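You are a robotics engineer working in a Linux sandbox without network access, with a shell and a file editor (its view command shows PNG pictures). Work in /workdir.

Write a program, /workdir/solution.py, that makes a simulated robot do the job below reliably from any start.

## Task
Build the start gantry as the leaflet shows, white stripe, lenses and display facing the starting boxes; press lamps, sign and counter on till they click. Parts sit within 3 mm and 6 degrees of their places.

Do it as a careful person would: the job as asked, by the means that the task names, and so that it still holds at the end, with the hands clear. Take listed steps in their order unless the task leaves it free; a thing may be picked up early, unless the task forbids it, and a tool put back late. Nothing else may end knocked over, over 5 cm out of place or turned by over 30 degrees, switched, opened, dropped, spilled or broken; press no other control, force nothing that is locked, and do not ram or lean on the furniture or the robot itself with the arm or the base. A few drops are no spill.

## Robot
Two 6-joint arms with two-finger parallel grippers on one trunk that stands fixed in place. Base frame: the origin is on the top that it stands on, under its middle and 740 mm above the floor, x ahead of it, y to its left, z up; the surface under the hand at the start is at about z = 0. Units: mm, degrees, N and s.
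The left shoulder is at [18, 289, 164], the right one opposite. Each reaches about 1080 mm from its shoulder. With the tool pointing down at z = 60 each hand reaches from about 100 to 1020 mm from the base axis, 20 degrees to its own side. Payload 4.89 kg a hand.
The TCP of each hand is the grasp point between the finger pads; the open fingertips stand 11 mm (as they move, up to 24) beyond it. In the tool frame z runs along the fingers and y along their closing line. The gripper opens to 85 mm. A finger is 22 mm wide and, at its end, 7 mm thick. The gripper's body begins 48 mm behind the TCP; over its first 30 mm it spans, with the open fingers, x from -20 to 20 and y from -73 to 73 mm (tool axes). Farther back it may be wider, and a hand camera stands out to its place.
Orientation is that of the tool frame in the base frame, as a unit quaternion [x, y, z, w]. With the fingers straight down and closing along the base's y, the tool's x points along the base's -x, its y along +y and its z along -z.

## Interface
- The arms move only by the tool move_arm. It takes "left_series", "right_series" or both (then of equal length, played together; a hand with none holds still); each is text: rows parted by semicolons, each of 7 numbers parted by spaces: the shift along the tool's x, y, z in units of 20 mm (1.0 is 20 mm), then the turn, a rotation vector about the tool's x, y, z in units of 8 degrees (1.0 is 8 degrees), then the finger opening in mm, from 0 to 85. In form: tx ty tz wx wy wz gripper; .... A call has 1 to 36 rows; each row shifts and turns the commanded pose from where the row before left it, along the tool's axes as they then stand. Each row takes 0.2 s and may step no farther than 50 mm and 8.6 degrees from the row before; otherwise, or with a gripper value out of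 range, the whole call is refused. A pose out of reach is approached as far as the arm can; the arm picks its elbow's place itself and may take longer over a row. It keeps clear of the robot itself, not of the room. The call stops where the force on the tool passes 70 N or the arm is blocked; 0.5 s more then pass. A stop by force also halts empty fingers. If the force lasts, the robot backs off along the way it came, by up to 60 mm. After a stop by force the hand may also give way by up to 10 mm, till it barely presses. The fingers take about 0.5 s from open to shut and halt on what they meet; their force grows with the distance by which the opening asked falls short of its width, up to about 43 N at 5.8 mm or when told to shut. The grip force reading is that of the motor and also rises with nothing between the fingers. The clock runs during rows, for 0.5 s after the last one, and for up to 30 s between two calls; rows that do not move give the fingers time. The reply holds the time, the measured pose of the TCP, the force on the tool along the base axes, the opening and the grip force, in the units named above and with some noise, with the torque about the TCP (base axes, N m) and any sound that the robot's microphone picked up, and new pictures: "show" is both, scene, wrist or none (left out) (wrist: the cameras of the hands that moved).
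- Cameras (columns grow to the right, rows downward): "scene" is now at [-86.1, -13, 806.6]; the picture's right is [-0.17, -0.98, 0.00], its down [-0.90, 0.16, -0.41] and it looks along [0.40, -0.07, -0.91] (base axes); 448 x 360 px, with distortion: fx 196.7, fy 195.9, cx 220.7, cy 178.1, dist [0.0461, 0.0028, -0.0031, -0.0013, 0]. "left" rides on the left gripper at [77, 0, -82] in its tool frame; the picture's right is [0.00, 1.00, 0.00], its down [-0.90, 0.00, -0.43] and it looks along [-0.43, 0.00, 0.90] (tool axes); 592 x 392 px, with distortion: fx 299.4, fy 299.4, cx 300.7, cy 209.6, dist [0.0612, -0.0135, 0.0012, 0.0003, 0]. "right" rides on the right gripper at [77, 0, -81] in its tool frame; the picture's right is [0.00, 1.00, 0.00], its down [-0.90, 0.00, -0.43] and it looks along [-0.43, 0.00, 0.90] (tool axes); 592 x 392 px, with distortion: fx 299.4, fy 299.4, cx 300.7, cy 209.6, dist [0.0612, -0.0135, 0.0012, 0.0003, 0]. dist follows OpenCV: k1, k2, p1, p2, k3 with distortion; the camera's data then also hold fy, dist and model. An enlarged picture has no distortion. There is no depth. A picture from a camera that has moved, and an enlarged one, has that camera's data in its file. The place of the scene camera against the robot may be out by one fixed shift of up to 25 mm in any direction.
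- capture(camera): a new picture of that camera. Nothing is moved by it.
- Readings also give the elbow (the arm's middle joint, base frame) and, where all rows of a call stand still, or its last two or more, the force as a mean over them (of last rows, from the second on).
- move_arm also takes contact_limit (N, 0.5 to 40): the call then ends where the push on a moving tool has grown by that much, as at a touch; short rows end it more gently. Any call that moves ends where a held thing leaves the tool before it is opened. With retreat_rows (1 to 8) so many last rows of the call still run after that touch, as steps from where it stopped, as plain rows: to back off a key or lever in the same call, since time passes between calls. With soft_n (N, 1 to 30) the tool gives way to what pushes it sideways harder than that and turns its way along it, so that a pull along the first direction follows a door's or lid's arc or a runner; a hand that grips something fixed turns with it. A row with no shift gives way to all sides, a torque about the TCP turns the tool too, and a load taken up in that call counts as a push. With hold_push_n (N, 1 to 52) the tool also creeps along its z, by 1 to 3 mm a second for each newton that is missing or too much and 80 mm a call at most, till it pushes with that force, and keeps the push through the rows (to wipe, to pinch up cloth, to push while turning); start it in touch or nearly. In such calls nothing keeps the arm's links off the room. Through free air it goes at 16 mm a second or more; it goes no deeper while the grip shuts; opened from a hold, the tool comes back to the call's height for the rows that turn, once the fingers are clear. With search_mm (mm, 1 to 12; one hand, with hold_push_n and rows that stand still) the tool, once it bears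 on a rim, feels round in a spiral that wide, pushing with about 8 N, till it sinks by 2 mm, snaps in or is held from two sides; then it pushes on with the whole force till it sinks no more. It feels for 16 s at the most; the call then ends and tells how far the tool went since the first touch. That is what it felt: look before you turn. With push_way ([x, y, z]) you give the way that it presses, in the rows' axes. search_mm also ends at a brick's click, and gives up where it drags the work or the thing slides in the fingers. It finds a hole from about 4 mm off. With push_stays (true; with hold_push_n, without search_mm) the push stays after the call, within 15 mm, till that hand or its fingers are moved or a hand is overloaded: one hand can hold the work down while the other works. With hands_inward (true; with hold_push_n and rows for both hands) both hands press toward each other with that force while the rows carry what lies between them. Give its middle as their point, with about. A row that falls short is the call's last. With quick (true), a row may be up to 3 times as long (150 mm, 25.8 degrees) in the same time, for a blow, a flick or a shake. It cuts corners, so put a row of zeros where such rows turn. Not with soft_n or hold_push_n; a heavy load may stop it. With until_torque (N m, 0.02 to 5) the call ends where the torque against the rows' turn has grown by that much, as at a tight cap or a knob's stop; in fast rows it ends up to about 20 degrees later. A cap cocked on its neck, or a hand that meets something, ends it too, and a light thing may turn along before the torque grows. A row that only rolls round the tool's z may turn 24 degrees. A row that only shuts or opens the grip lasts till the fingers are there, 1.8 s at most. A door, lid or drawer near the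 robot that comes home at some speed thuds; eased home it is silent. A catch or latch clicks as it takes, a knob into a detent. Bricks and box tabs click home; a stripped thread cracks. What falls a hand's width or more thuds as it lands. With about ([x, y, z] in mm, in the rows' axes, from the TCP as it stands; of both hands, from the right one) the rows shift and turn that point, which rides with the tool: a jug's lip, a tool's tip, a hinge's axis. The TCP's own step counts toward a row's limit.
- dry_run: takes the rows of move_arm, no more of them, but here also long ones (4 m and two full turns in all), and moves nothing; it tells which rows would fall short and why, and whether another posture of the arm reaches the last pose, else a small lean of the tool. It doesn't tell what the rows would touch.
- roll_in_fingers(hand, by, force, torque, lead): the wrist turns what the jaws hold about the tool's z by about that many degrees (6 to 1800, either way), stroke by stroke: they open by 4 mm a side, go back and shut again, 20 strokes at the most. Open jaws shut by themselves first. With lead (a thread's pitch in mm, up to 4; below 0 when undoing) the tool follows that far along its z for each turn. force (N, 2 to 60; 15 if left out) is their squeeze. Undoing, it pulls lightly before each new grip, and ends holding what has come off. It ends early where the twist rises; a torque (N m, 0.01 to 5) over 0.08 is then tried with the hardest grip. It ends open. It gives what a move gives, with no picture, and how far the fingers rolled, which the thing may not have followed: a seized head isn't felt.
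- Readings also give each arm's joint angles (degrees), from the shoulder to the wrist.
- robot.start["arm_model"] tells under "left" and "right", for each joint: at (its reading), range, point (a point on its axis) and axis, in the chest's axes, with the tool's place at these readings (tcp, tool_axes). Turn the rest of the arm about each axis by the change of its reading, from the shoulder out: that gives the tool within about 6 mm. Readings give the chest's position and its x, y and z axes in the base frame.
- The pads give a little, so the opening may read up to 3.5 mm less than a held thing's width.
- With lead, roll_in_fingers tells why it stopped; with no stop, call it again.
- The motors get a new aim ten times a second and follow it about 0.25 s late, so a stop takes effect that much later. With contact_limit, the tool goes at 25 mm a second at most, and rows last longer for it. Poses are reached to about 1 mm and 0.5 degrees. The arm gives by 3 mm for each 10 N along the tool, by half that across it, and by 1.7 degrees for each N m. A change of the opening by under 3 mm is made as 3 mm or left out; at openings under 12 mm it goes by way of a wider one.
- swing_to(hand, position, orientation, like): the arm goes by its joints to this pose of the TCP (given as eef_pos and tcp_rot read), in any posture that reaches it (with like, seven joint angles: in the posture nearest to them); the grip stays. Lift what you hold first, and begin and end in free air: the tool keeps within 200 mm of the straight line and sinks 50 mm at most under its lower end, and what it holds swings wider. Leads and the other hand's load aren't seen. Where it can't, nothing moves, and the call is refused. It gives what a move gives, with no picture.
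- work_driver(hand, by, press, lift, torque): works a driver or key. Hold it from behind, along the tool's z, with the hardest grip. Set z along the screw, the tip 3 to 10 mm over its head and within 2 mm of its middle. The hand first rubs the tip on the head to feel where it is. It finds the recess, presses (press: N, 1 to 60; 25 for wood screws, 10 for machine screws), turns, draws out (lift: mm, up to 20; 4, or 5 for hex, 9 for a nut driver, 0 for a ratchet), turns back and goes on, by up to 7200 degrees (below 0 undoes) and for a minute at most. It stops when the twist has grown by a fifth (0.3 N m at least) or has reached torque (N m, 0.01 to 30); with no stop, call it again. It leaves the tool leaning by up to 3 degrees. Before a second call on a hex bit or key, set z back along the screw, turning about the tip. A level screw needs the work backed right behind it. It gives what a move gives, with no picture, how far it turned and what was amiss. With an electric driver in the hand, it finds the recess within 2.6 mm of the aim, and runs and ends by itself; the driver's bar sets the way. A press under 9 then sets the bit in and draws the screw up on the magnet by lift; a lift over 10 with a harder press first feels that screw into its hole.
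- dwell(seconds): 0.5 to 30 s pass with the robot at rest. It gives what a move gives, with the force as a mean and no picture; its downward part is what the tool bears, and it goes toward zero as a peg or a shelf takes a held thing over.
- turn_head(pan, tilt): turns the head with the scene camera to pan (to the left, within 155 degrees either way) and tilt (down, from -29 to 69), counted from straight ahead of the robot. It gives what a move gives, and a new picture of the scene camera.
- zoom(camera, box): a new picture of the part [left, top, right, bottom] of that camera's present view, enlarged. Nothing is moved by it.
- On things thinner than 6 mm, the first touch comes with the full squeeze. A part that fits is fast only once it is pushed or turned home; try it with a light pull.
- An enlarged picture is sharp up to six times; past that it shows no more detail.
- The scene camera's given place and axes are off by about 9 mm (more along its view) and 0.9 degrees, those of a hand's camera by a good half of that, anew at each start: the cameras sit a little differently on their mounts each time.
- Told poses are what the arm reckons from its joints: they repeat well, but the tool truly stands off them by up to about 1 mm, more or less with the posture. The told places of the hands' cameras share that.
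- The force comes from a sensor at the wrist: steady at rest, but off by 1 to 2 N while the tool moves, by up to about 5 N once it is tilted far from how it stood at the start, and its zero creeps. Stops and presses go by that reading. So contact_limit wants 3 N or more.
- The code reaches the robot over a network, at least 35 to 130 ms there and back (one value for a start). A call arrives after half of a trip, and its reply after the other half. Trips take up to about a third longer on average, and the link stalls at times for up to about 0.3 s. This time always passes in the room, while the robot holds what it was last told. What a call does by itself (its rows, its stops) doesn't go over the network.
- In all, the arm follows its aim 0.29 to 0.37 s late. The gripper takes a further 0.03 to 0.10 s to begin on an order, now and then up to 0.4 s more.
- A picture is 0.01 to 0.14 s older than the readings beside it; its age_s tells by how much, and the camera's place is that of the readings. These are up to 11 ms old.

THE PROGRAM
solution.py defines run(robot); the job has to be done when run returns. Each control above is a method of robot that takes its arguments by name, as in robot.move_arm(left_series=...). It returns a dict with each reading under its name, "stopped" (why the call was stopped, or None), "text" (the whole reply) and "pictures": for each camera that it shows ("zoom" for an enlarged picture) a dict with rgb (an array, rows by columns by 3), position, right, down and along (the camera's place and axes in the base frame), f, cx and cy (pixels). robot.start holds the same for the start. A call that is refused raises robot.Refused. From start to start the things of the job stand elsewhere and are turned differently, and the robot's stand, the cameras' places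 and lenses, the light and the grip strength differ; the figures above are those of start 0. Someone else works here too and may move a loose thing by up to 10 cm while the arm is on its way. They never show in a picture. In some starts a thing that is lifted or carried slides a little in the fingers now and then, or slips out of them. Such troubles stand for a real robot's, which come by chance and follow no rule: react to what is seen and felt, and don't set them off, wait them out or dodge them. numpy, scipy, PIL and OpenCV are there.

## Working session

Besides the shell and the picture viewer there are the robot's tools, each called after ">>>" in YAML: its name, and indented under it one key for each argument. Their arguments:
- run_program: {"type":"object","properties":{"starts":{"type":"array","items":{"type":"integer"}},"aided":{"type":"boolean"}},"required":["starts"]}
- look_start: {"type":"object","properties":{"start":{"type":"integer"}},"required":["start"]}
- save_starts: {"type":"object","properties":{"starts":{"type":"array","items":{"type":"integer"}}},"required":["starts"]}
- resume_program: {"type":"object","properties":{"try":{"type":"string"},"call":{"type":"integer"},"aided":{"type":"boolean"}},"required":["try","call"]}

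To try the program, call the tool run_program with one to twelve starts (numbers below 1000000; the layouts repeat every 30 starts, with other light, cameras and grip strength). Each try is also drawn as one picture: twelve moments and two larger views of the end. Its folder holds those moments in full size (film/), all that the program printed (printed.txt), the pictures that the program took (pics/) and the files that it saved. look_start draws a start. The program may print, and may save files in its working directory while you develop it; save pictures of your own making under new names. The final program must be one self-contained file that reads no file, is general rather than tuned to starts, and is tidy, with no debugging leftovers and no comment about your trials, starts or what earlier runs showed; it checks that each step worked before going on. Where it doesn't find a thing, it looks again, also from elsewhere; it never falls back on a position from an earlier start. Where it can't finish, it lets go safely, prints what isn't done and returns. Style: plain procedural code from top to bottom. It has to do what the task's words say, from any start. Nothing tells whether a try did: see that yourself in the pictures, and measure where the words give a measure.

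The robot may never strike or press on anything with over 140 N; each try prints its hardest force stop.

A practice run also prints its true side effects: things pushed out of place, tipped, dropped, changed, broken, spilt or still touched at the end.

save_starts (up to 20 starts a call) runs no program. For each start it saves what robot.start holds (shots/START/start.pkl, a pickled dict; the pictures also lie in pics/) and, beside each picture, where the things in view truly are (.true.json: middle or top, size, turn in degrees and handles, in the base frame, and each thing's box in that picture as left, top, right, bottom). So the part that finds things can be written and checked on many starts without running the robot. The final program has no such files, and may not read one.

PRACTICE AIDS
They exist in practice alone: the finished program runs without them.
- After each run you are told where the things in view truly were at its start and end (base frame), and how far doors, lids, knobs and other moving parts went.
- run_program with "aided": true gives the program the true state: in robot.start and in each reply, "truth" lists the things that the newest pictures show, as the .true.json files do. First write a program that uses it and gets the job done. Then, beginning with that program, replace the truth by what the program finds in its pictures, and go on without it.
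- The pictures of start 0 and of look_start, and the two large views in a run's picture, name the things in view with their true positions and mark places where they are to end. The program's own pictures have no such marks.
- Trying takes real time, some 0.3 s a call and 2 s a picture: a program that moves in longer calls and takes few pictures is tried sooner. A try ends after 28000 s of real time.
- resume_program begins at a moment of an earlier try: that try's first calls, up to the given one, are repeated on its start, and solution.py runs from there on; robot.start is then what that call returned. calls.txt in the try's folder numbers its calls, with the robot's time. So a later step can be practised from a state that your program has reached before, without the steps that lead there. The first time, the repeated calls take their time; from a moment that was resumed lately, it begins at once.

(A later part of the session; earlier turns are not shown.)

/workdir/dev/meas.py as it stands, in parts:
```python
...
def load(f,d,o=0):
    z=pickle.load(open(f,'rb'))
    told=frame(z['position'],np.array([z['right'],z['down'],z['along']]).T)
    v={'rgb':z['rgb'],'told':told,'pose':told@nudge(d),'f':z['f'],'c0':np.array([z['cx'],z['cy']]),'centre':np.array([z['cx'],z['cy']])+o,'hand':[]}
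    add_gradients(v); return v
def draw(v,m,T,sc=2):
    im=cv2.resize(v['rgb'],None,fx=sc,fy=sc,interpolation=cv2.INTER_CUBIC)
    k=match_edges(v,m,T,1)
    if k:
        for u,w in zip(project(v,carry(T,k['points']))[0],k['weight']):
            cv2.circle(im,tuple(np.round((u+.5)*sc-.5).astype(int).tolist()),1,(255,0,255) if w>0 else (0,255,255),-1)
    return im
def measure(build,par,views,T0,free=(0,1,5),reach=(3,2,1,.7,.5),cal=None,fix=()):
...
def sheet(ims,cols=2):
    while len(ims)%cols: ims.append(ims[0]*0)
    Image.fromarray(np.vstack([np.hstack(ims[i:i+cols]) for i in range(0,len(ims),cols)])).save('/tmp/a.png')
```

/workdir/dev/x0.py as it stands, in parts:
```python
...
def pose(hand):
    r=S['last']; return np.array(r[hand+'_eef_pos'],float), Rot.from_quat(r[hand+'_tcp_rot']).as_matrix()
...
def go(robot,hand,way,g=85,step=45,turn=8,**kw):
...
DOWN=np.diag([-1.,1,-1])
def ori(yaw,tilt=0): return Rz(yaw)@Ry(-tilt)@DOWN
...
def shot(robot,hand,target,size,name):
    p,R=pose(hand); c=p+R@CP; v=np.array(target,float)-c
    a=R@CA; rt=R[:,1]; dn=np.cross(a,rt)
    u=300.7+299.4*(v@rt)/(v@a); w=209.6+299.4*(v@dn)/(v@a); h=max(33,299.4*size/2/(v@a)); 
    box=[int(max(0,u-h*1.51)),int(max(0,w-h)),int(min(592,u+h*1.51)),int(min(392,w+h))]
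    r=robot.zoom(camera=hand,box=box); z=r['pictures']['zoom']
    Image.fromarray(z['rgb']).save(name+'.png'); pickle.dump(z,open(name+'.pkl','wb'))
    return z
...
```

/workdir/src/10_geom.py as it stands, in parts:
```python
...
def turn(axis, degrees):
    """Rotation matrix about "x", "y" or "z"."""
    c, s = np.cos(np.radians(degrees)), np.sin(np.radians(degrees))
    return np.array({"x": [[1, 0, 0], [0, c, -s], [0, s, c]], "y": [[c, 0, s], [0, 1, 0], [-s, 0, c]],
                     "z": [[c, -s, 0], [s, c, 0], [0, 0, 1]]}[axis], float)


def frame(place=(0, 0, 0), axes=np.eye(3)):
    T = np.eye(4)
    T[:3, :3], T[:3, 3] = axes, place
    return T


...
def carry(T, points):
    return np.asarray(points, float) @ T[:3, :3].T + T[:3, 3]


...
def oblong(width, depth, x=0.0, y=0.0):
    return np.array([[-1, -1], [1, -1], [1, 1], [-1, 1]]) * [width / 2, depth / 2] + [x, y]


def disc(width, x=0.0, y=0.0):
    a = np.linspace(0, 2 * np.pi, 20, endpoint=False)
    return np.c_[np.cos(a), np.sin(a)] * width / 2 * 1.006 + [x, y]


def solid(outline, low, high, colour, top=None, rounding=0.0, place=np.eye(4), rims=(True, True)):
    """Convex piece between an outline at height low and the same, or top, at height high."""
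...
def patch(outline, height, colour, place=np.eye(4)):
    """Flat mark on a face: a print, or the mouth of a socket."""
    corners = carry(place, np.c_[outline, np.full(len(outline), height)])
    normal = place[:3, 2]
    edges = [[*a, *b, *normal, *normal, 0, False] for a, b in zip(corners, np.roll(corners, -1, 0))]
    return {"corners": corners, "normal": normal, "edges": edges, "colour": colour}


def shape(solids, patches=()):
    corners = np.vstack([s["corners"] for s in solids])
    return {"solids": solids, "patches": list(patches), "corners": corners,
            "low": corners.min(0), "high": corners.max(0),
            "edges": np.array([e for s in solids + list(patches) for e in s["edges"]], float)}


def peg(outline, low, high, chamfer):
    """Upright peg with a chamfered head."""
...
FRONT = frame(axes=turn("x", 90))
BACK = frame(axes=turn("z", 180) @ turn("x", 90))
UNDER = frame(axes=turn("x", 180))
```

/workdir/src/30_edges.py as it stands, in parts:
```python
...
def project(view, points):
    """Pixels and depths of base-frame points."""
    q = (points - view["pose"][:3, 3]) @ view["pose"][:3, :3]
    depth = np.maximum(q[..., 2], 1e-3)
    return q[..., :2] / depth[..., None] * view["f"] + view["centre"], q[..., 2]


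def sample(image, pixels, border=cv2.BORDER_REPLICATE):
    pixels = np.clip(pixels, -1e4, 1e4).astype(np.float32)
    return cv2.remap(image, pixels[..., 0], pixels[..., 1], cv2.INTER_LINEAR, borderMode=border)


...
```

View /tmp/a.png

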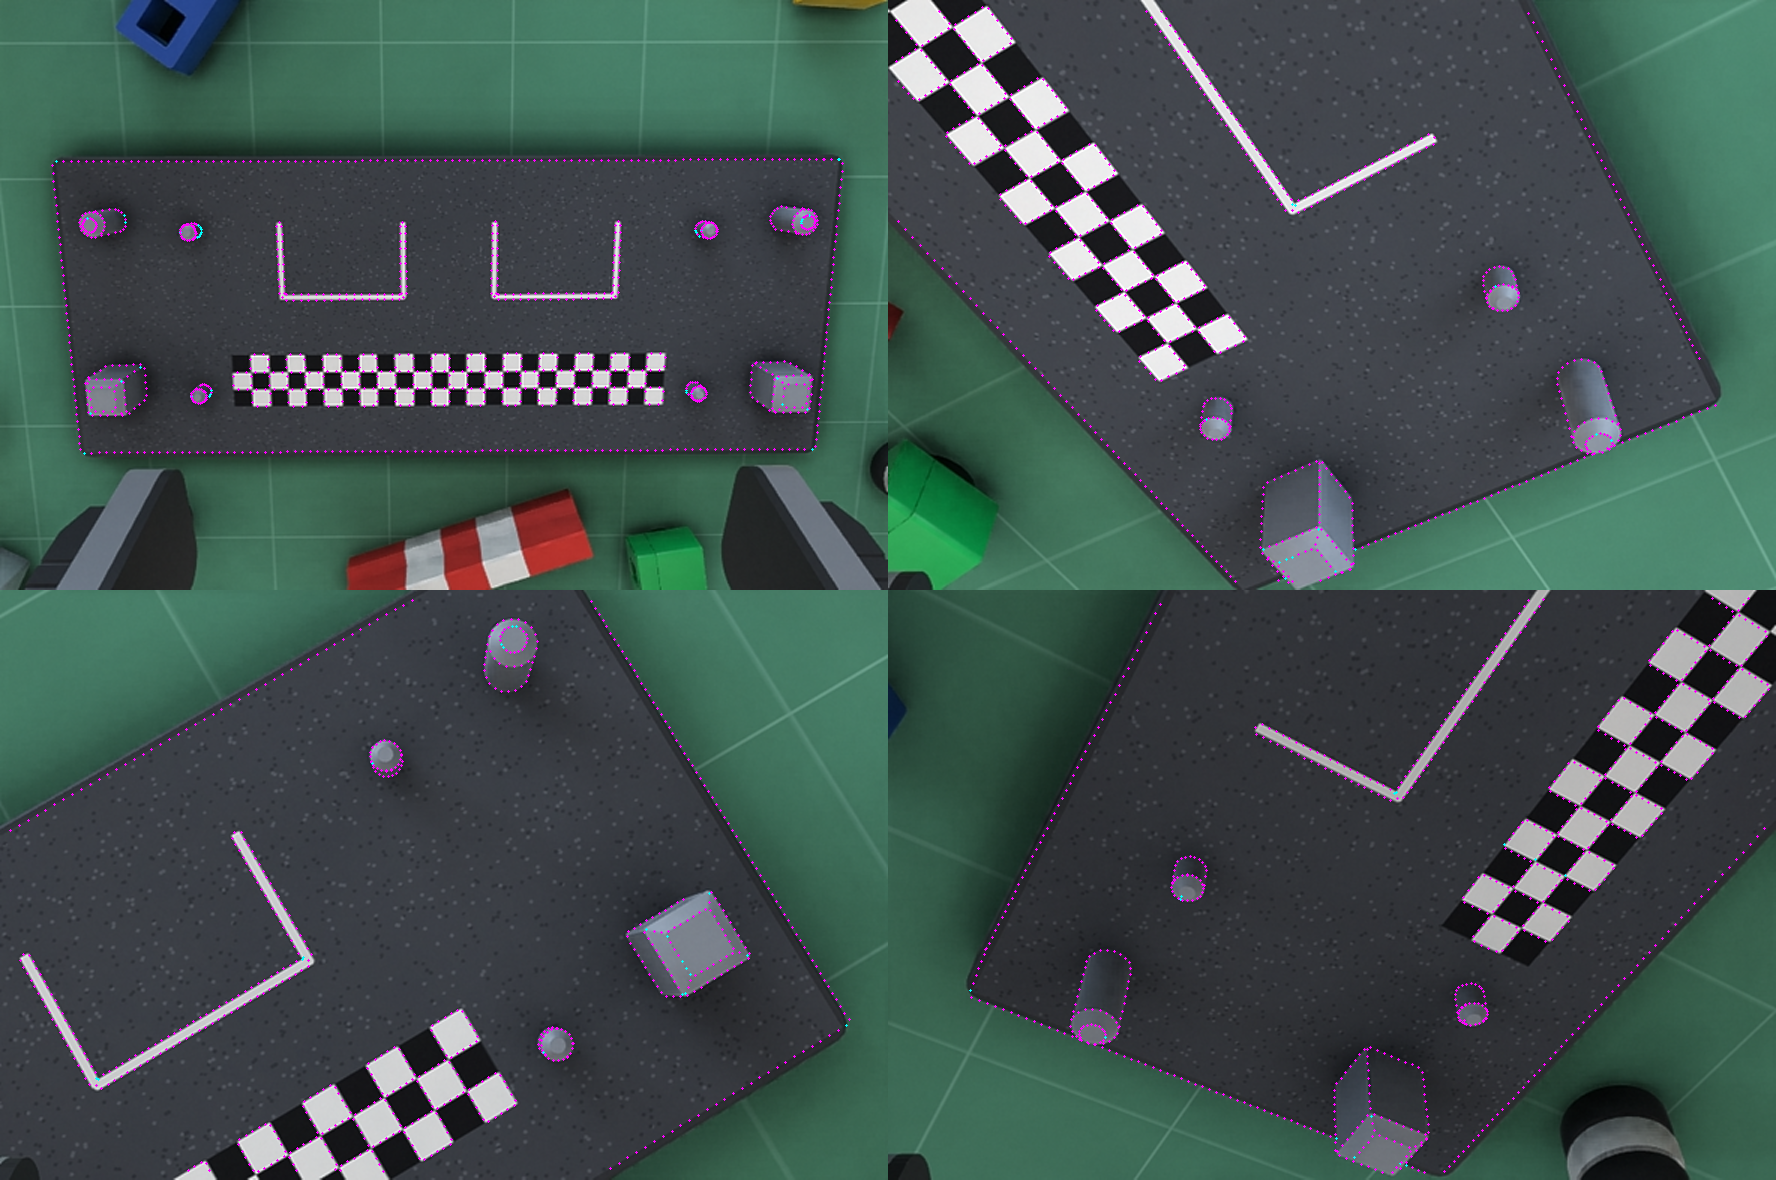

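```bash
cd /workdir; export OMP_NUM_THREADS=1; cat > /tmp/m2.py <<'E'
exec(open('dev/meas.py').read())
c=np.load('/tmp/cal.npy')
def L(*pats): return [load(f,c[:6],-.5) for p in pats for f in sorted(glob.glob('runs/'+p+'.pkl'))]
ims=[]
def tower(w,h,foot,cap,pw,ph,pc):
    return shape([solid(oblong(w,w),0,foot,'grey',rounding=.8),solid(oblong(w,w),h-cap,h,'grey',rounding=.8)]+peg(oblong(pw,pw),h,h+ph,pc))
V=L('005_start0/tower?'); m,T,x=measure(tower,dict(w=24,h=120,foot=26,cap=6,pw=12,ph=16,pc=2.5),V,frame([392,99,2],turn('z',-69)))
ims+=[draw(V[k],m,T,1) for k in (0,1,3)]
def tyre(w,h,hole,a,b):
    return shape([solid(disc(w),0,h,'black',rounding=1.5)],[patch(disc(hole),h,'black')])
V=L('005_start0/tyre?'); m,T,x=measure(tyre,dict(w=26,h=30,hole=10,a=10,b=20),V,frame([435,18,2]))
ims+=[draw(V[k],m,T,1) for k in (0,)]
def barrier(w,l,h,a,b,t,s0,s1):
    return shape([solid(oblong(w,l),0,a,'red'),solid(oblong(w,l),a,b,'red',top=oblong(t,l),rims=(False,False)),solid(oblong(t,l),b,h,'red',rims=(False,True))],[patch(oblong(t,s1-s0,0,s*(s0+s1)/2),h,'white') for s in (-1,1)])
V=L('005_start0/barrier?'); m,T,x=measure(barrier,dict(w=20,l=100,h=30,a=9,b=16,t=12,s0=8,s1=24),V,frame([470,-168,2],turn('z',19)))
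ims+=[draw(V[k],m,T,1) for k in (0,1,3)]
def lamp(w,d,h,seam,hole,lens,lz,ld):
    return shape([solid(oblong(w,d),0,h,'red',rounding=1),solid(disc(lens,0,lz),d/2,d/2+ld,'black',place=FRONT,rims=(False,True))],[patch(oblong(hole,hole),0,'dark',UNDER),patch(oblong(w-1,.01,0,seam),d/2,'red',BACK)])
for n,p,y in (('red',[233,66],-54),('yellow',[239,-32],-4)):
    R=turn('z',y)@turn('x',90)
    V=L(f'005_start0/{n}?'); m,T,x=measure(lamp,dict(w=24,d=18,h=27,seam=8,hole=9,lens=20,lz=15,ld=4),V,frame(np.array([*p,15])-R[:,2]*13.5,R),fix=['ld'])
    ims+=[draw(V[k],m,T,1) for k in (1,2)]
def beam(l,w,h,hx,hw,s0,s1,s2,s3,s4,sw,sh,sc,rx,rl):
    S=[solid(oblong(l,w),0,h,'blue')]
    for s in (s0,s1,s2,s3,s4): S+=peg(oblong(sw,sw,s),h,h+sh,sc)
    S+=peg(oblong(rl,sw,rx),h,h+sh,sc)
    return shape(S,[patch(oblong(hw,hw,s*hx),h,'dark') for s in (-1,1)])
V=L('005_start0/beam[012]','006_start0/beam?'); m,T,x=measure(beam,dict(l=280,w=24,h=20,hx=128,hw=13,s0=-103,s1=-69,s2=-34,s3=0,s4=34,sw=8,sh=7,sc=1.5,rx=85,rl=30),V,frame([156,-200,1],turn('z',-37)),free=range(6),fix=['h'])
ims+=[draw(V[k],m,T,1) for k in (0,4)]
def sign(w,d,b,h,pw,t,hx,hole,sq,sy,cz):
    P=[patch(oblong(hole,hole,s*hx),0,'dark',UNDER) for s in (-1,1)]
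    P+=[patch(oblong(sq,sy,(i-3)*sq,cz+(j-1.5)*sy),t/2,'black',F) for i in range(7) for j in range(4) if (i+j)%2==0 for F in (FRONT,BACK)]
    return shape([solid(oblong(w,d),0,b,'white',rounding=1),solid(oblong(pw,t),b,h,'white',rounding=.5,rims=(False,True))],P)
R=turn('z',-96)@turn('x',101)
V=L('006_start0/sign?'); m,T,x=measure(sign,dict(w=54,d=16,b=13,h=45,pw=54,t=4,hx=17,hole=9,sq=7.4,sy=7.3,cz=29),V,frame(np.array([402,-395,8])-R[:,2]*22.5,R),free=range(6))
print(np.degrees(np.arccos(T[2,2])),carry(T,m['corners'])[:,2].round(1))
ims+=[draw(V[k],m,T,1) for k in (1,2,4)]
def counter(w,d,h,seam,hl,hole):
    return shape([solid(oblong(w,d),0,h,'purple',rounding=1)],[patch(oblong(hl,hole),0,'dark',UNDER),patch(oblong(w-1,.01,0,seam),d/2,'red',BACK)])
R=turn('z',-170)@turn('x',90)
V=L('006_start0/counter[01245]'); m,T,x=measure(counter,dict(w=54,d=18,h=32,seam=8,hl=31,hole=9),V,frame(np.array([475,-440,11])-R[:,2]*16,R),free=(0,1,2,5))
ims+=[draw(V[k],m,T,1) for k in (1,2)]
sheet(ims,3)
E
time python3 /tmp/m2.py
```

```text
{'w': 24.08, 'h': 119.62, 'foot': 25.35, 'cap': 4.71, 'pw': 12.08, 'ph': 15.86, 'pc': 2.56} [391.99  98.51   2.  ] [  0.     0.   -69.75] med 0.125
{'w': 25.83, 'h': 29.26, 'hole': 9.6, 'a': 10.0, 'b': 20.0} [435.57  17.5    2.  ] [0.   0.   0.55] med 0.052
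{'w': 20.15, 'l': 100.2, 'h': 28.91, 'a': 8.52, 'b': 12.81, 't': 12.07, 's0': 7.95, 's1': 24.09} [ 470.65 -167.71    2.  ] [ 0.    0.   18.53] med 0.088
{'w': 23.98, 'd': 16.31, 'h': 27.68, 'seam': 8.31, 'hole': 9.43, 'lens': 23.54, 'lz': 15.7} [244.89  74.74  15.  ] [ 82.75 -41.9  -41.9 ] med 0.086
{'w': 24.04, 'd': 16.24, 'h': 27.61, 'seam': 8.05, 'hole': 8.54, 'lens': 20.92, 'lz': 14.35} [240.03 -18.18  15.  ] [89.97 -2.88 -2.88] med 0.088
{'l': 280.01, 'w': 24.14, 'hx': 127.9, 'hw': 12.46, 's0': -102.04, 's1': -67.94, 's2': -33.96, 's3': 0.12, 's4': 34.23, 'sw': 8.19, 'sh': 5.22, 'sc': -0.0, 'rx': 85.25, 'rl': 30.18} [ 155.92 -200.57    0.81] [  0.09  -0.75 -36.57] med 0.077
{'w': 54.09, 'd': 15.36, 'b': 13.29, 'h': 45.27, 'pw': 54.05, 't': 3.82, 'hx': 15.72, 'hole': 12.01, 'sq': 7.43, 'sy': 7.22, 'cz': 29.73} [ 424.85 -397.98   11.51] [ 73.62 -82.05 -68.18] med 0.125
100.63119426142164 [ 4.   3.9 19.  19.1  1.6  1.5 16.6 16.7  7.2  7.1 10.9 11.   1.3  1.2
  5.   5.1]
{'w': 54.12, 'd': 18.12, 'h': 32.2, 'seam': 8.41, 'hl': 29.75, 'hole': 9.73} [ 478.53 -455.57   10.22] [  10.89 -121.93 -121.93] med 0.077
real	0m12.906s
user	0m12.625s
sys	0m0.154s
```

View /tmp/a.png

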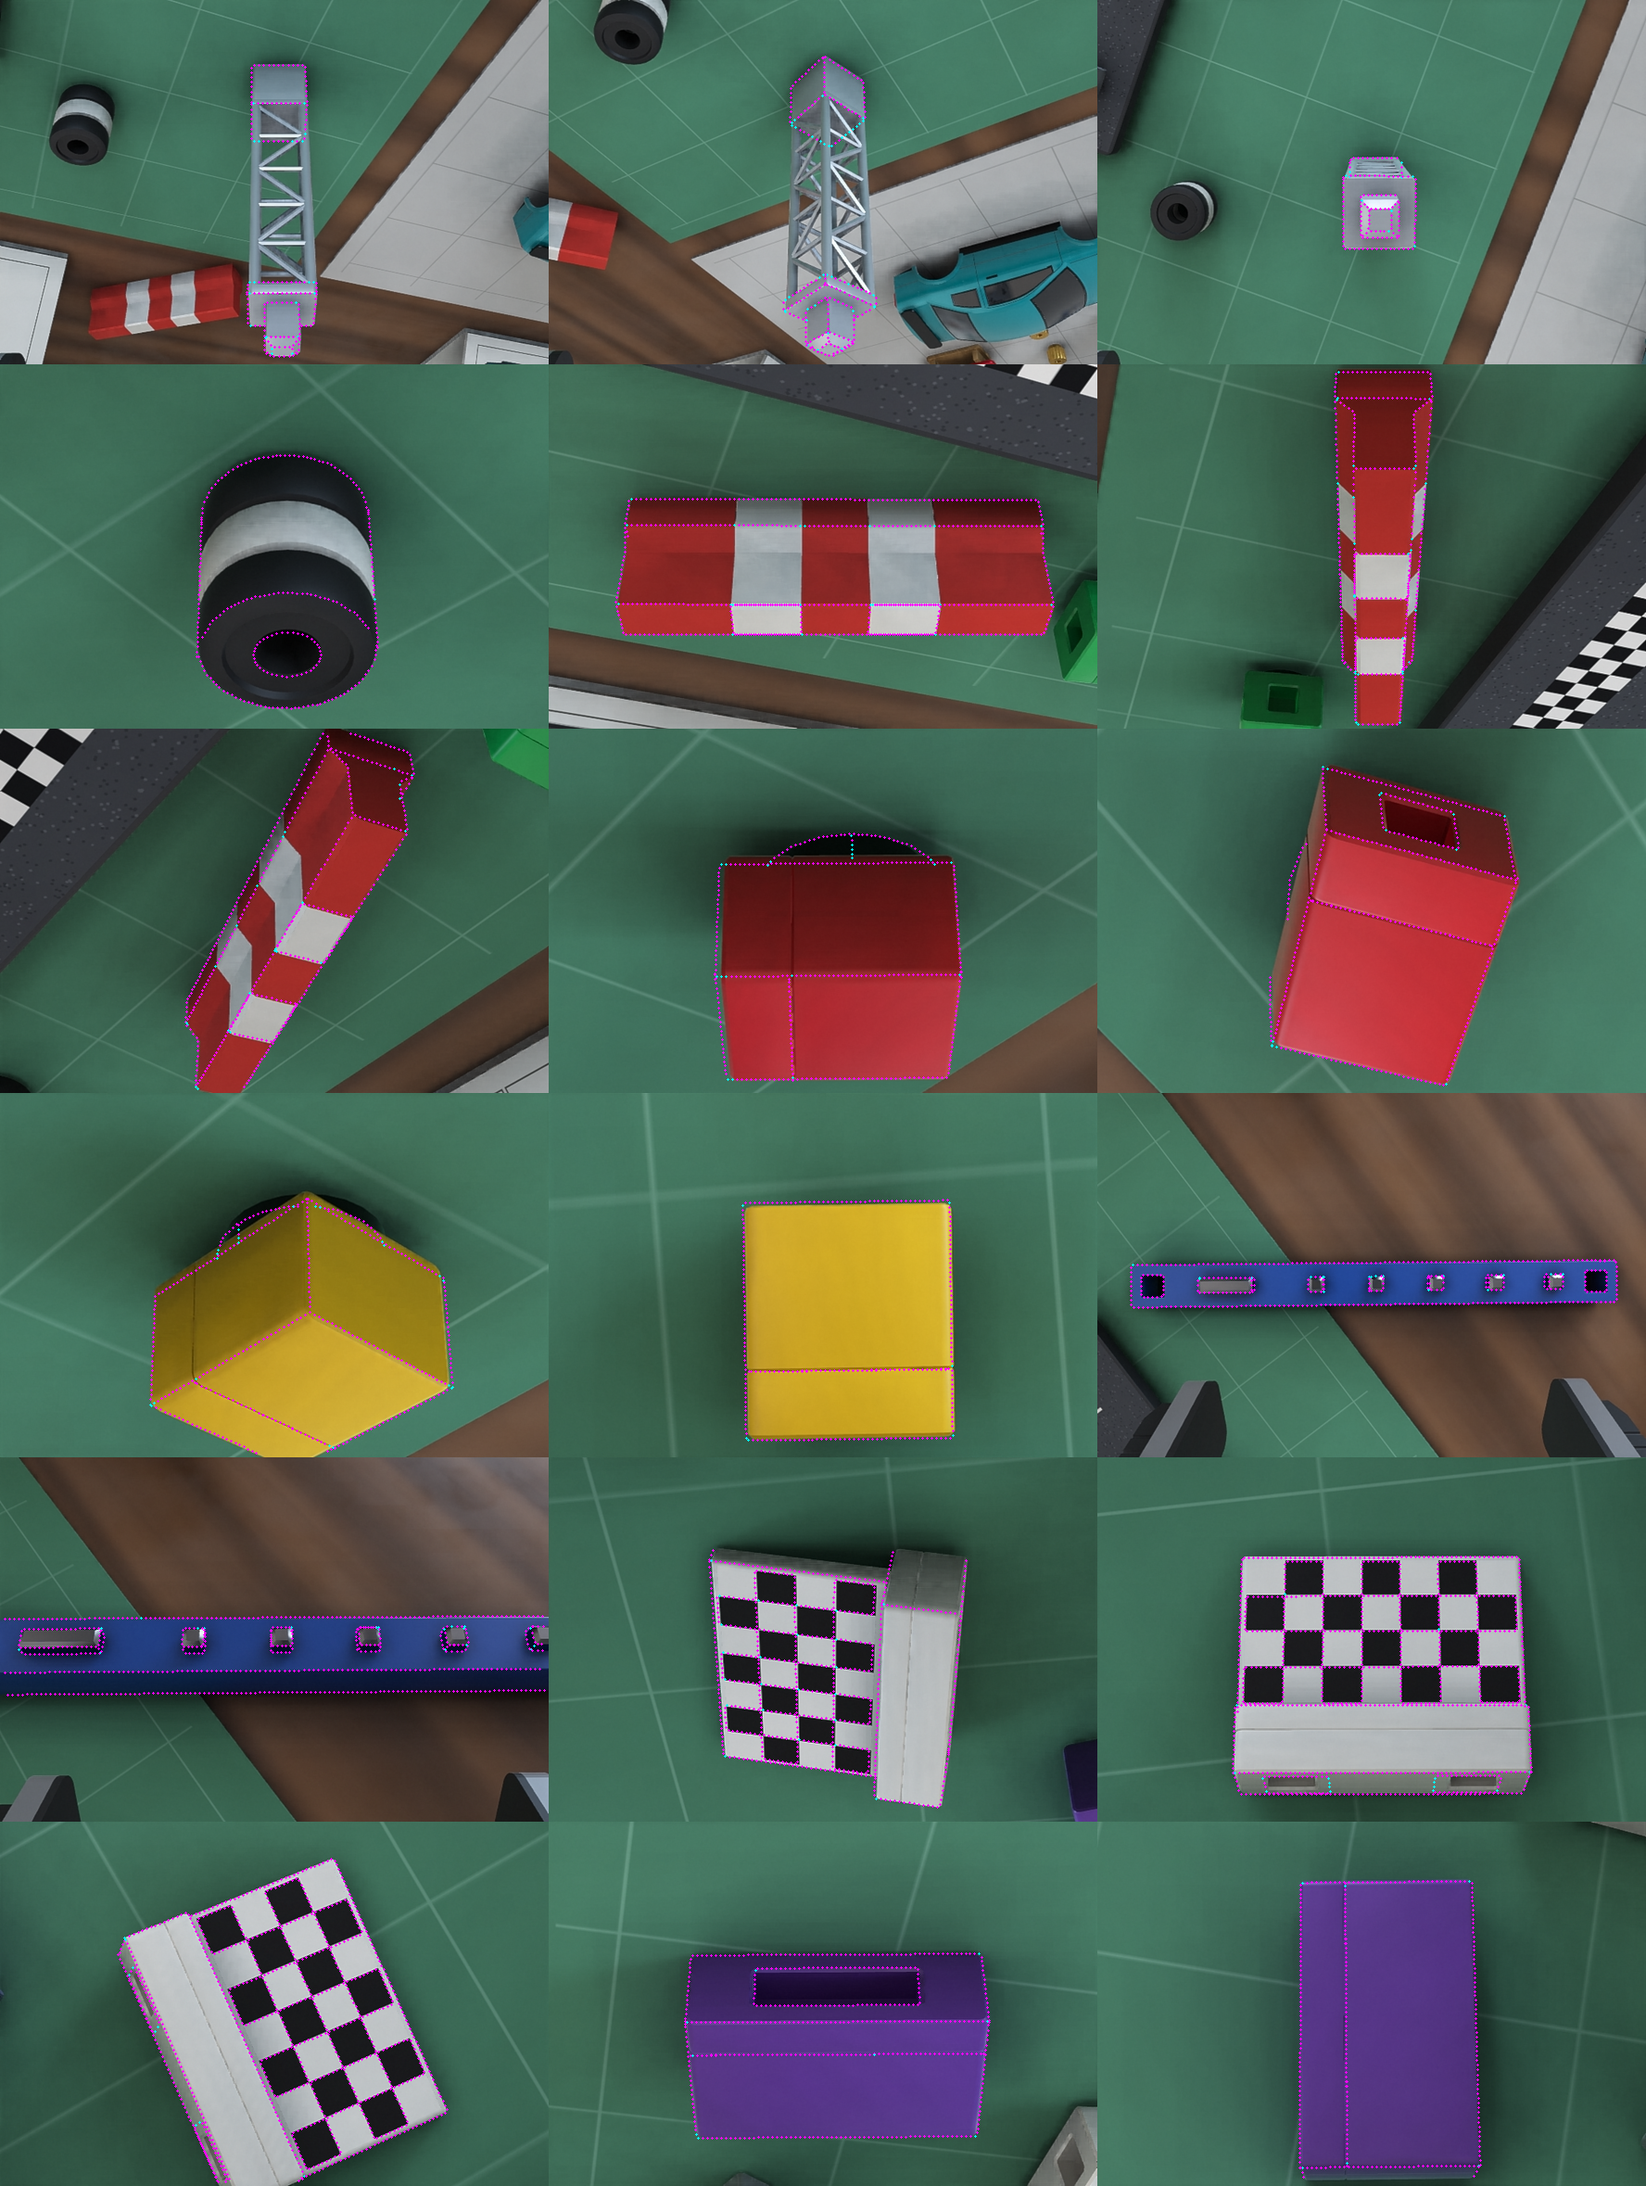

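```bash
cd /workdir
cat > /tmp/m3.py <<'E'
exec(open('dev/meas.py').read())
ims=[]
for k in (0,2,3,4):
    v=load(f'runs/006_start0/grip{k}.pkl',np.array([0,0,-8,0,0,0.]),-.5)
    (p,R),w=pickle.load(open(f'runs/006_start0/grip{k}.pose','rb'))
    A,Z=np.meshgrid(np.arange(-110,110,1/3),np.arange(-170,40,1/3))
    P=p+A[...,None]*R[:,0 if k==0 else 1]+Z[...,None]*R[:,2]
    im=sample(v['rgb'],project(v,P)[0]); im=(255*(im/255.)**.5).astype(np.uint8)
    for a in range(-100,101,20):
        cv2.line(im,((a+110)*3,0),((a+110)*3,630),(255,255,0) if a else (255,0,0),1); cv2.putText(im,str(a),((a+110)*3+2,12),0,.4,(255,0,0))
    for z in range(-160,40,20):
        cv2.line(im,(0,(z+170)*3),(660,(z+170)*3),(255,255,0) if z else (255,0,0),1); cv2.putText(im,str(z),(2,(z+170)*3-2),0,.4,(255,0,0))
    ims.append(im)
sheet(ims)
E
python3 /tmp/m3.py
```

```text
(no output)
```

View /tmp/a.png

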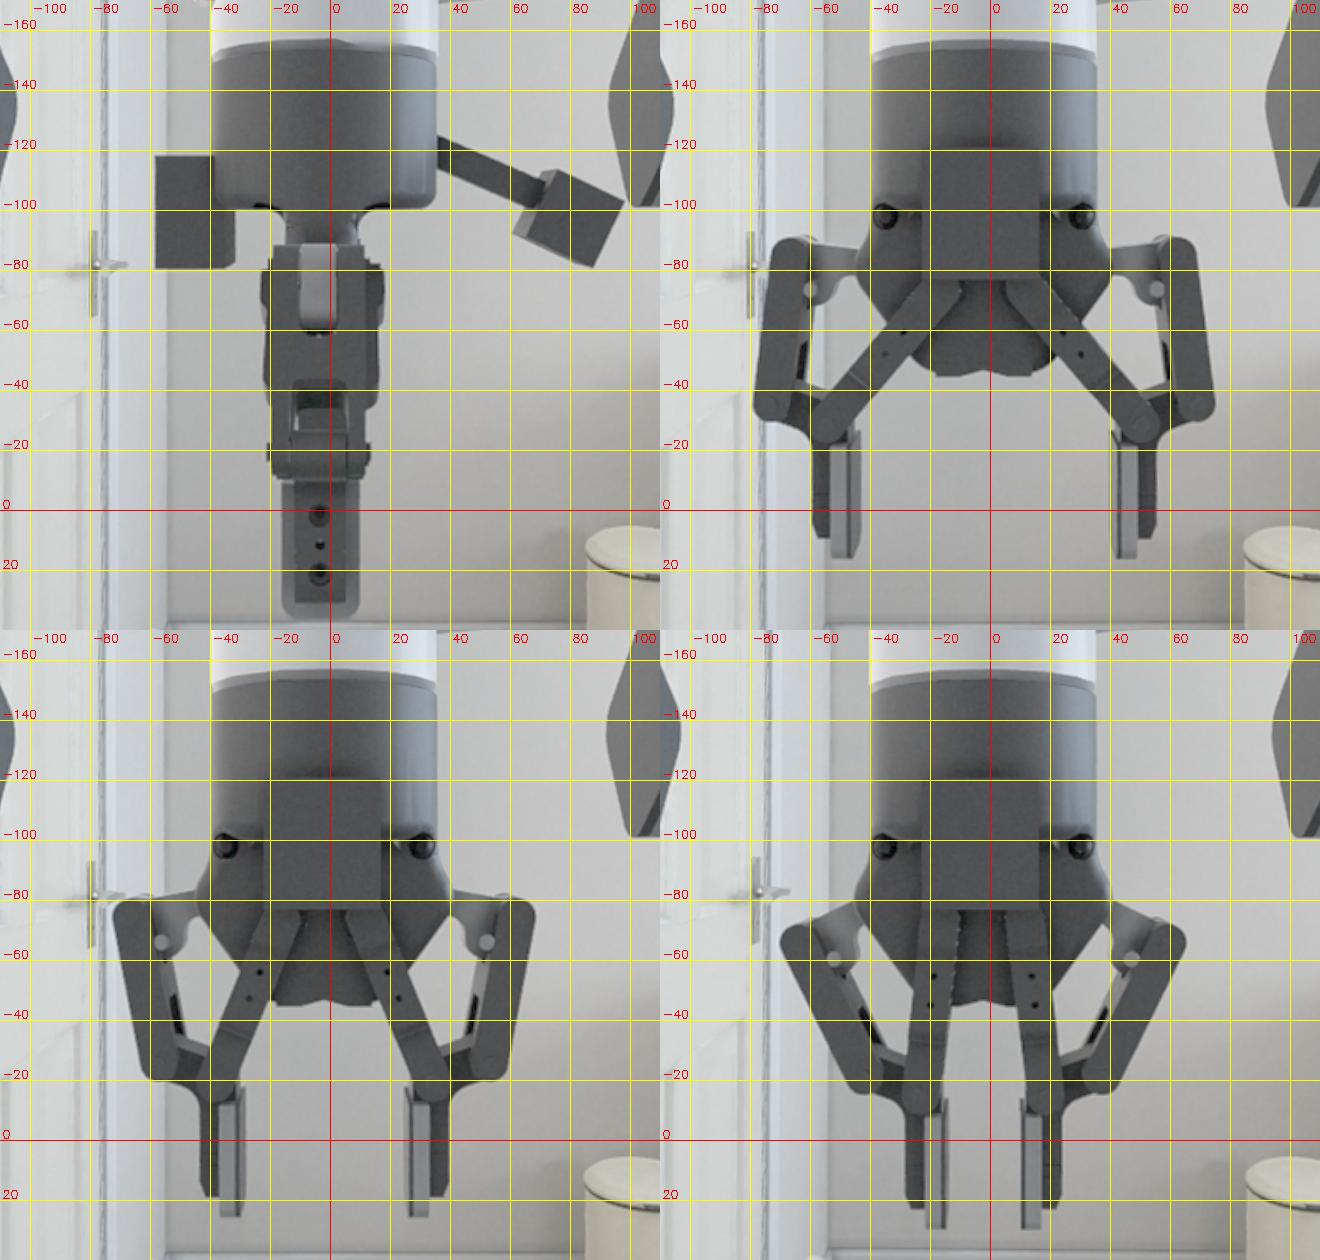

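```bash
cd /workdir; cat dev/x0.py > solution.py; cat >> solution.py <<'E'
def tip(w): return -32.7+np.sqrt(57.2**2-(w/2-5.3)**2)
def g2(robot,H,way,g,**k):
    r=go(robot,H,way,g,**k)
    ex=[l for l in r['text'].split('\n') if not l.startswith(('left_','right_','time_s','chest','head'))]
    if ex: print('   TEXT',ex,[k for k in r if not k.startswith(('left_','right_','time_s','chest','head'))])
    return r
def pick(robot,H,xy,yaw,ztip,w,up=190):
    R=ori(yaw); p=np.array([*xy,ztip+tip(w)]); p0,R0=pose(H)
    g2(robot,H,[([p0[0],p0[1],up],R0),([*xy,up],R),(p+[0,0,40],R)],w+16)
    g2(robot,H,[(p,R)],w+16,step=12)
    g2(robot,H,[(p,R)],0)
    g2(robot,H,[([*xy,up],R)],0,step=25)
def put(robot,H,xy,yaw,ztip,w,depth,up=190,lim=8,off=(0,0)):
    R=ori(yaw); p=np.array([*xy,ztip+tip(w)])+[*off,0]
    g2(robot,H,[([*xy,up],R),(p+[0,0,depth+6],R)],0,step=30)
    g2(robot,H,[(p+[0,0,depth+5],R)],0)
    r=g2(robot,H,[(p-[0,0,4],R)],0,step=3,contact_limit=lim); print('   above seat',pose(H)[0][2]-p[2])
    return p,R
def rel(robot,H,w,up=190):
    p,R=pose(H)
    g2(robot,H,[(p,R)],w+12); g2(robot,H,[([p[0],p[1],up],R)],w+12,step=25)
def tr(robot,*names):
    r=robot.capture(camera='right')
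    print([(t['name'],t['centre'],t['yaw'],t['tilt']) for t in r['truth'] if any(n in t['name'] for n in names)])
def run(robot):
    S['last']=robot.start
    H='right'
    go(robot,'left',[([450,350,300],DOWN)])
    go(robot,H,[([400,-200,200],DOWN)])
    for i in range(5):
        r=robot.move_arm(right_series='0 0 0 0 0 0 85'); print(r['right_eef_pos'],r['right_tcp_rot'])
    for i in range(3):
        r=robot.dwell(seconds=.5); print('dwell',r['right_eef_pos'],r['right_tcp_rot'],r['right_ft_force'])
    for i in range(5):
        r=robot.move_arm(right_series='0.015 0 0 0 0 0 85'); print(r['right_eef_pos'],r['right_tcp_rot'])
    S['last']=r
    print('barrier'); pick(robot,H,(470.6,-167.7),18.5-90,17,12)
    put(robot,H,(365.4,-273),0,29,12,8) if False else None
    put(robot,H,(365.4,-273),0,29,12,8); rel(robot,H,12); tr(robot,'barrier','plate')
    print('tyre'); pick(robot,H,(435.6,17.5),0,14,26)
    put(robot,H,(329.4,-47),0,26,26,20,off=(1.5,0)); rel(robot,H,26); tr(robot,'tyre','plate')
    print('tower'); pick(robot,H,(392,98.5),20.3,100,24,up=230)
    put(robot,H,(393.4,-47),0,112,24,22,up=230,off=(0,1.5)); rel(robot,H,24,230); tr(robot,'tower','plate')
    pick(robot,H,(482,-373),-28,100,24,up=230)
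    put(robot,H,(393.4,-303),0,112,24,22,up=230); rel(robot,H,24,230); tr(robot,'tower','plate')
    print('beam'); pick(robot,H,(155.9,-200.6),-36.6,5,24,up=230)
    put(robot,H,(393.4,-175),-90,138,24,16,up=230); rel(robot,H,24,230); tr(robot,'beam','plate')
    print('lamp')
    c=np.array([239.1,-31.7,13]); R=ori(-94,30); p=c-R[:,2]*tip(24)+[0,0,-3]
    g2(robot,H,[([240,-60,230],ori(-94)),(p-R[:,2]*60,R)],40); g2(robot,H,[(p,R)],40,step=12); g2(robot,H,[(p,R)],0)
    g2(robot,H,[(p+[0,0,60],R)],0,step=20)
    shot(robot,H,c+[0,0,60],50,'inhand0')
    R2=ori(0,60); c2=np.array([230,-100,15.5]); p2=c2-R2[:,2]*tip(24)+[-3,0,0]
    Ra=ori(-94,-60); print(Ra)
E
```

```text
(no output)
```

>>> run_program:
  starts: [0]
  aided: true

```text
start 0: the program ran to its end; ended at 108 s after 70 calls; force stops 0; side effects: gantry lamp yellow is still touched; picture: runs/007_start0/film.png
truly, at the start (base frame, mm): striped barrier middle [587.0, 94.0, 15.0], turned -142.0 degrees; tyre stack middle [435.0, 18.0, 17.0], turned -164.0 degrees; lattice tower middle [392.0, 99.0, 70.0], turned -69.0 degrees; striped barrier middle [470.0, -168.0, 17.0], turned 19.0 degrees; tyre stack middle [457.0, -297.0, 17.0], turned 177.0 degrees; lattice tower middle [482.0, -373.0, 70.0], turned -118.0 degrees; blue gantry beam middle [156.0, -200.0, 15.0], turned -37.0 degrees; red start lamp middle [233.0, 66.0, 13.0], turned -54.0 degrees; yellow start lamp middle [239.0, -32.0, 13.0], turned -4.0 degrees; green start lamp middle [474.0, -84.0, 13.0], turned -170.0 degrees; chequered sign middle [402.0, -395.0, 8.0], turned -96.0 degrees; purple lap counter middle [475.0, -440.0, 11.0], turned -170.0 degrees; gantry leaflet middle [664.0, -184.0, 133.0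], turned -91.0 degrees; teal body shell middle [359.0, 290.0, 24.0], turned -93.0 degrees; start plate middle [365.0, -175.0, 19.0], turned -90.0 degrees; red top deck middle [445.0, 400.0, 14.0], turned -90.0 degrees
truly, at the end (base frame, mm): striped barrier middle [587.0, 94.0, 15.0], turned -142.0 degrees; tyre stack middle [329.0, -47.0, 29.0], turned -162.0 degrees; lattice tower middle [393.0, -47.0, 82.0], turned -90.0 degrees; striped barrier middle [365.0, -273.0, 29.0], turned 90.0 degrees; tyre stack middle [457.0, -297.0, 17.0], turned 177.0 degrees; lattice tower middle [393.0, -303.0, 82.0], turned -90.0 degrees; blue gantry beam middle [393.0, -175.0, 148.0], turned -90.0 degrees; red start lamp middle [233.0, 66.0, 13.0], turned -54.0 degrees; yellow start lamp middle [240.0, -32.0, 73.0], turned -4.0 degrees; green start lamp middle [474.0, -84.0, 13.0], turned -170.0 degrees; chequered sign middle [402.0, -395.0, 8.0], turned -96.0 degrees; purple lap counter middle [475.0, -440.0, 11.0], turned -170.0 degrees; start plate middle [365.0, -175.0, 19.0], turned -90.0 degrees; red top deck middle [445.0, 400.0, 14.0], turned -90.0 degrees; teal body shell middle [359.0, 290.0, 24.0], turned -93.0 degrees; deck rest middle [445.0, 400.0, 8.0], turned -90.0 degrees
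 much as was asked; the commanded pose now lies on the row's line, as far along as the tool got
right at [ 393.8 -174.7  170.8] err [ 0.4   0.3  12.69] [-0.24 -0.57 -0.  ] F [0.1, -0.7, 1.1] w 23.9 42.6 97.9
   TEXT ["right joints allow a turn about the tool's z of: [60.0, -280.0]", "stopped in row 7 (right hand): the force on the tool changed by as much as was asked; the commanded pose now lies on the row's line, as far along as the tool got"] ['stopped', 'text', "right joints allow a turn about the tool's z of", 'stopped in row 7 (right hand)', 'truth', 'pictures']
   above seat 8.693750343822217
right at [ 393.7 -174.6  170.7] err [-0.1  0.1 -0.1] [-0.    0.49 -0.  ] F [0.1, -0.3, 1.3] w 36.0 0.1 99.0
   TEXT ["right joints allow a turn about the tool's z of: [60.0, -280.0]"] ['stopped', 'text', "right joints allow a turn about the tool's z of", 'truth', 'pictures']
right at [ 393.3 -175.4  230.4] err [-0.5 -0.7  0.4] [0.24 0.41 0.  ] F [0.7, -0.2, 0.3] w 36.0 0.1 100.4
   TEXT ["right joints allow a turn about the tool's z of: [60.0, -280.0]"] ['stopped', 'text', "right joints allow a turn about the tool's z of", 'truth', 'pictures']
[('blue gantry beam', [393.0, -175.0, 148.0], -90.0, 0), ('start plate', [365.0, -175.0, 19.0], -90.0, 0)]
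lamp
right at [241.8  11.4  83.9] err [-0.23  1.15  1.06] [ 0.08 -0.24 -0.21] F [-0.5, -1.0, 1.3] w 40.0 0.1 103.1
   TEXT ["right joints allow a turn about the tool's z of: [20.0, -330.0]"] ['stopped', 'text', "right joints allow a turn about the tool's z of", 'truth', 'pictures']
right at [239.6 -19.6  31.1] err [-0.34  0.08  0.22] [ 0.13 -0.31  0.28] F [-0.8, -0.6, 1.9] w 40.0 0.1 105.1
   TEXT ["right joints allow a turn about the tool's z of: [20.0, -320.0]"] ['stopped', 'text', "right joints allow a turn about the tool's z of", 'truth', 'pictures']
right at [239.8 -19.5  31.1] err [-0.14  0.18  0.22] [-0.04  0.1  -0.1 ] F [-0.2, -0.8, 1.6] w 23.9 42.7 106.7
   TEXT ["right joints allow a turn about the tool's z of: [20.0, -320.0]"] ['stopped', 'text', "right joints allow a turn about the tool's z of", 'truth', 'pictures']
right at [240.9 -19.5  90.7] err [ 0.96  0.18 -0.18] [-0.04  0.1  -0.1 ] F [-0.5, -0.6, 1.5] w 23.9 43.1 108.1
   TEXT ["right joints allow a turn about the tool's z of: [20.0, -320.0]"] ['stopped', 'text', "right joints allow a turn about the tool's z of", 'truth', 'pictures']
[[ 0.03487824  0.99756405  0.06041088]
 [ 0.49878203 -0.06975647  0.86391581]
 [ 0.8660254   0.         -0.5       ]]
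```

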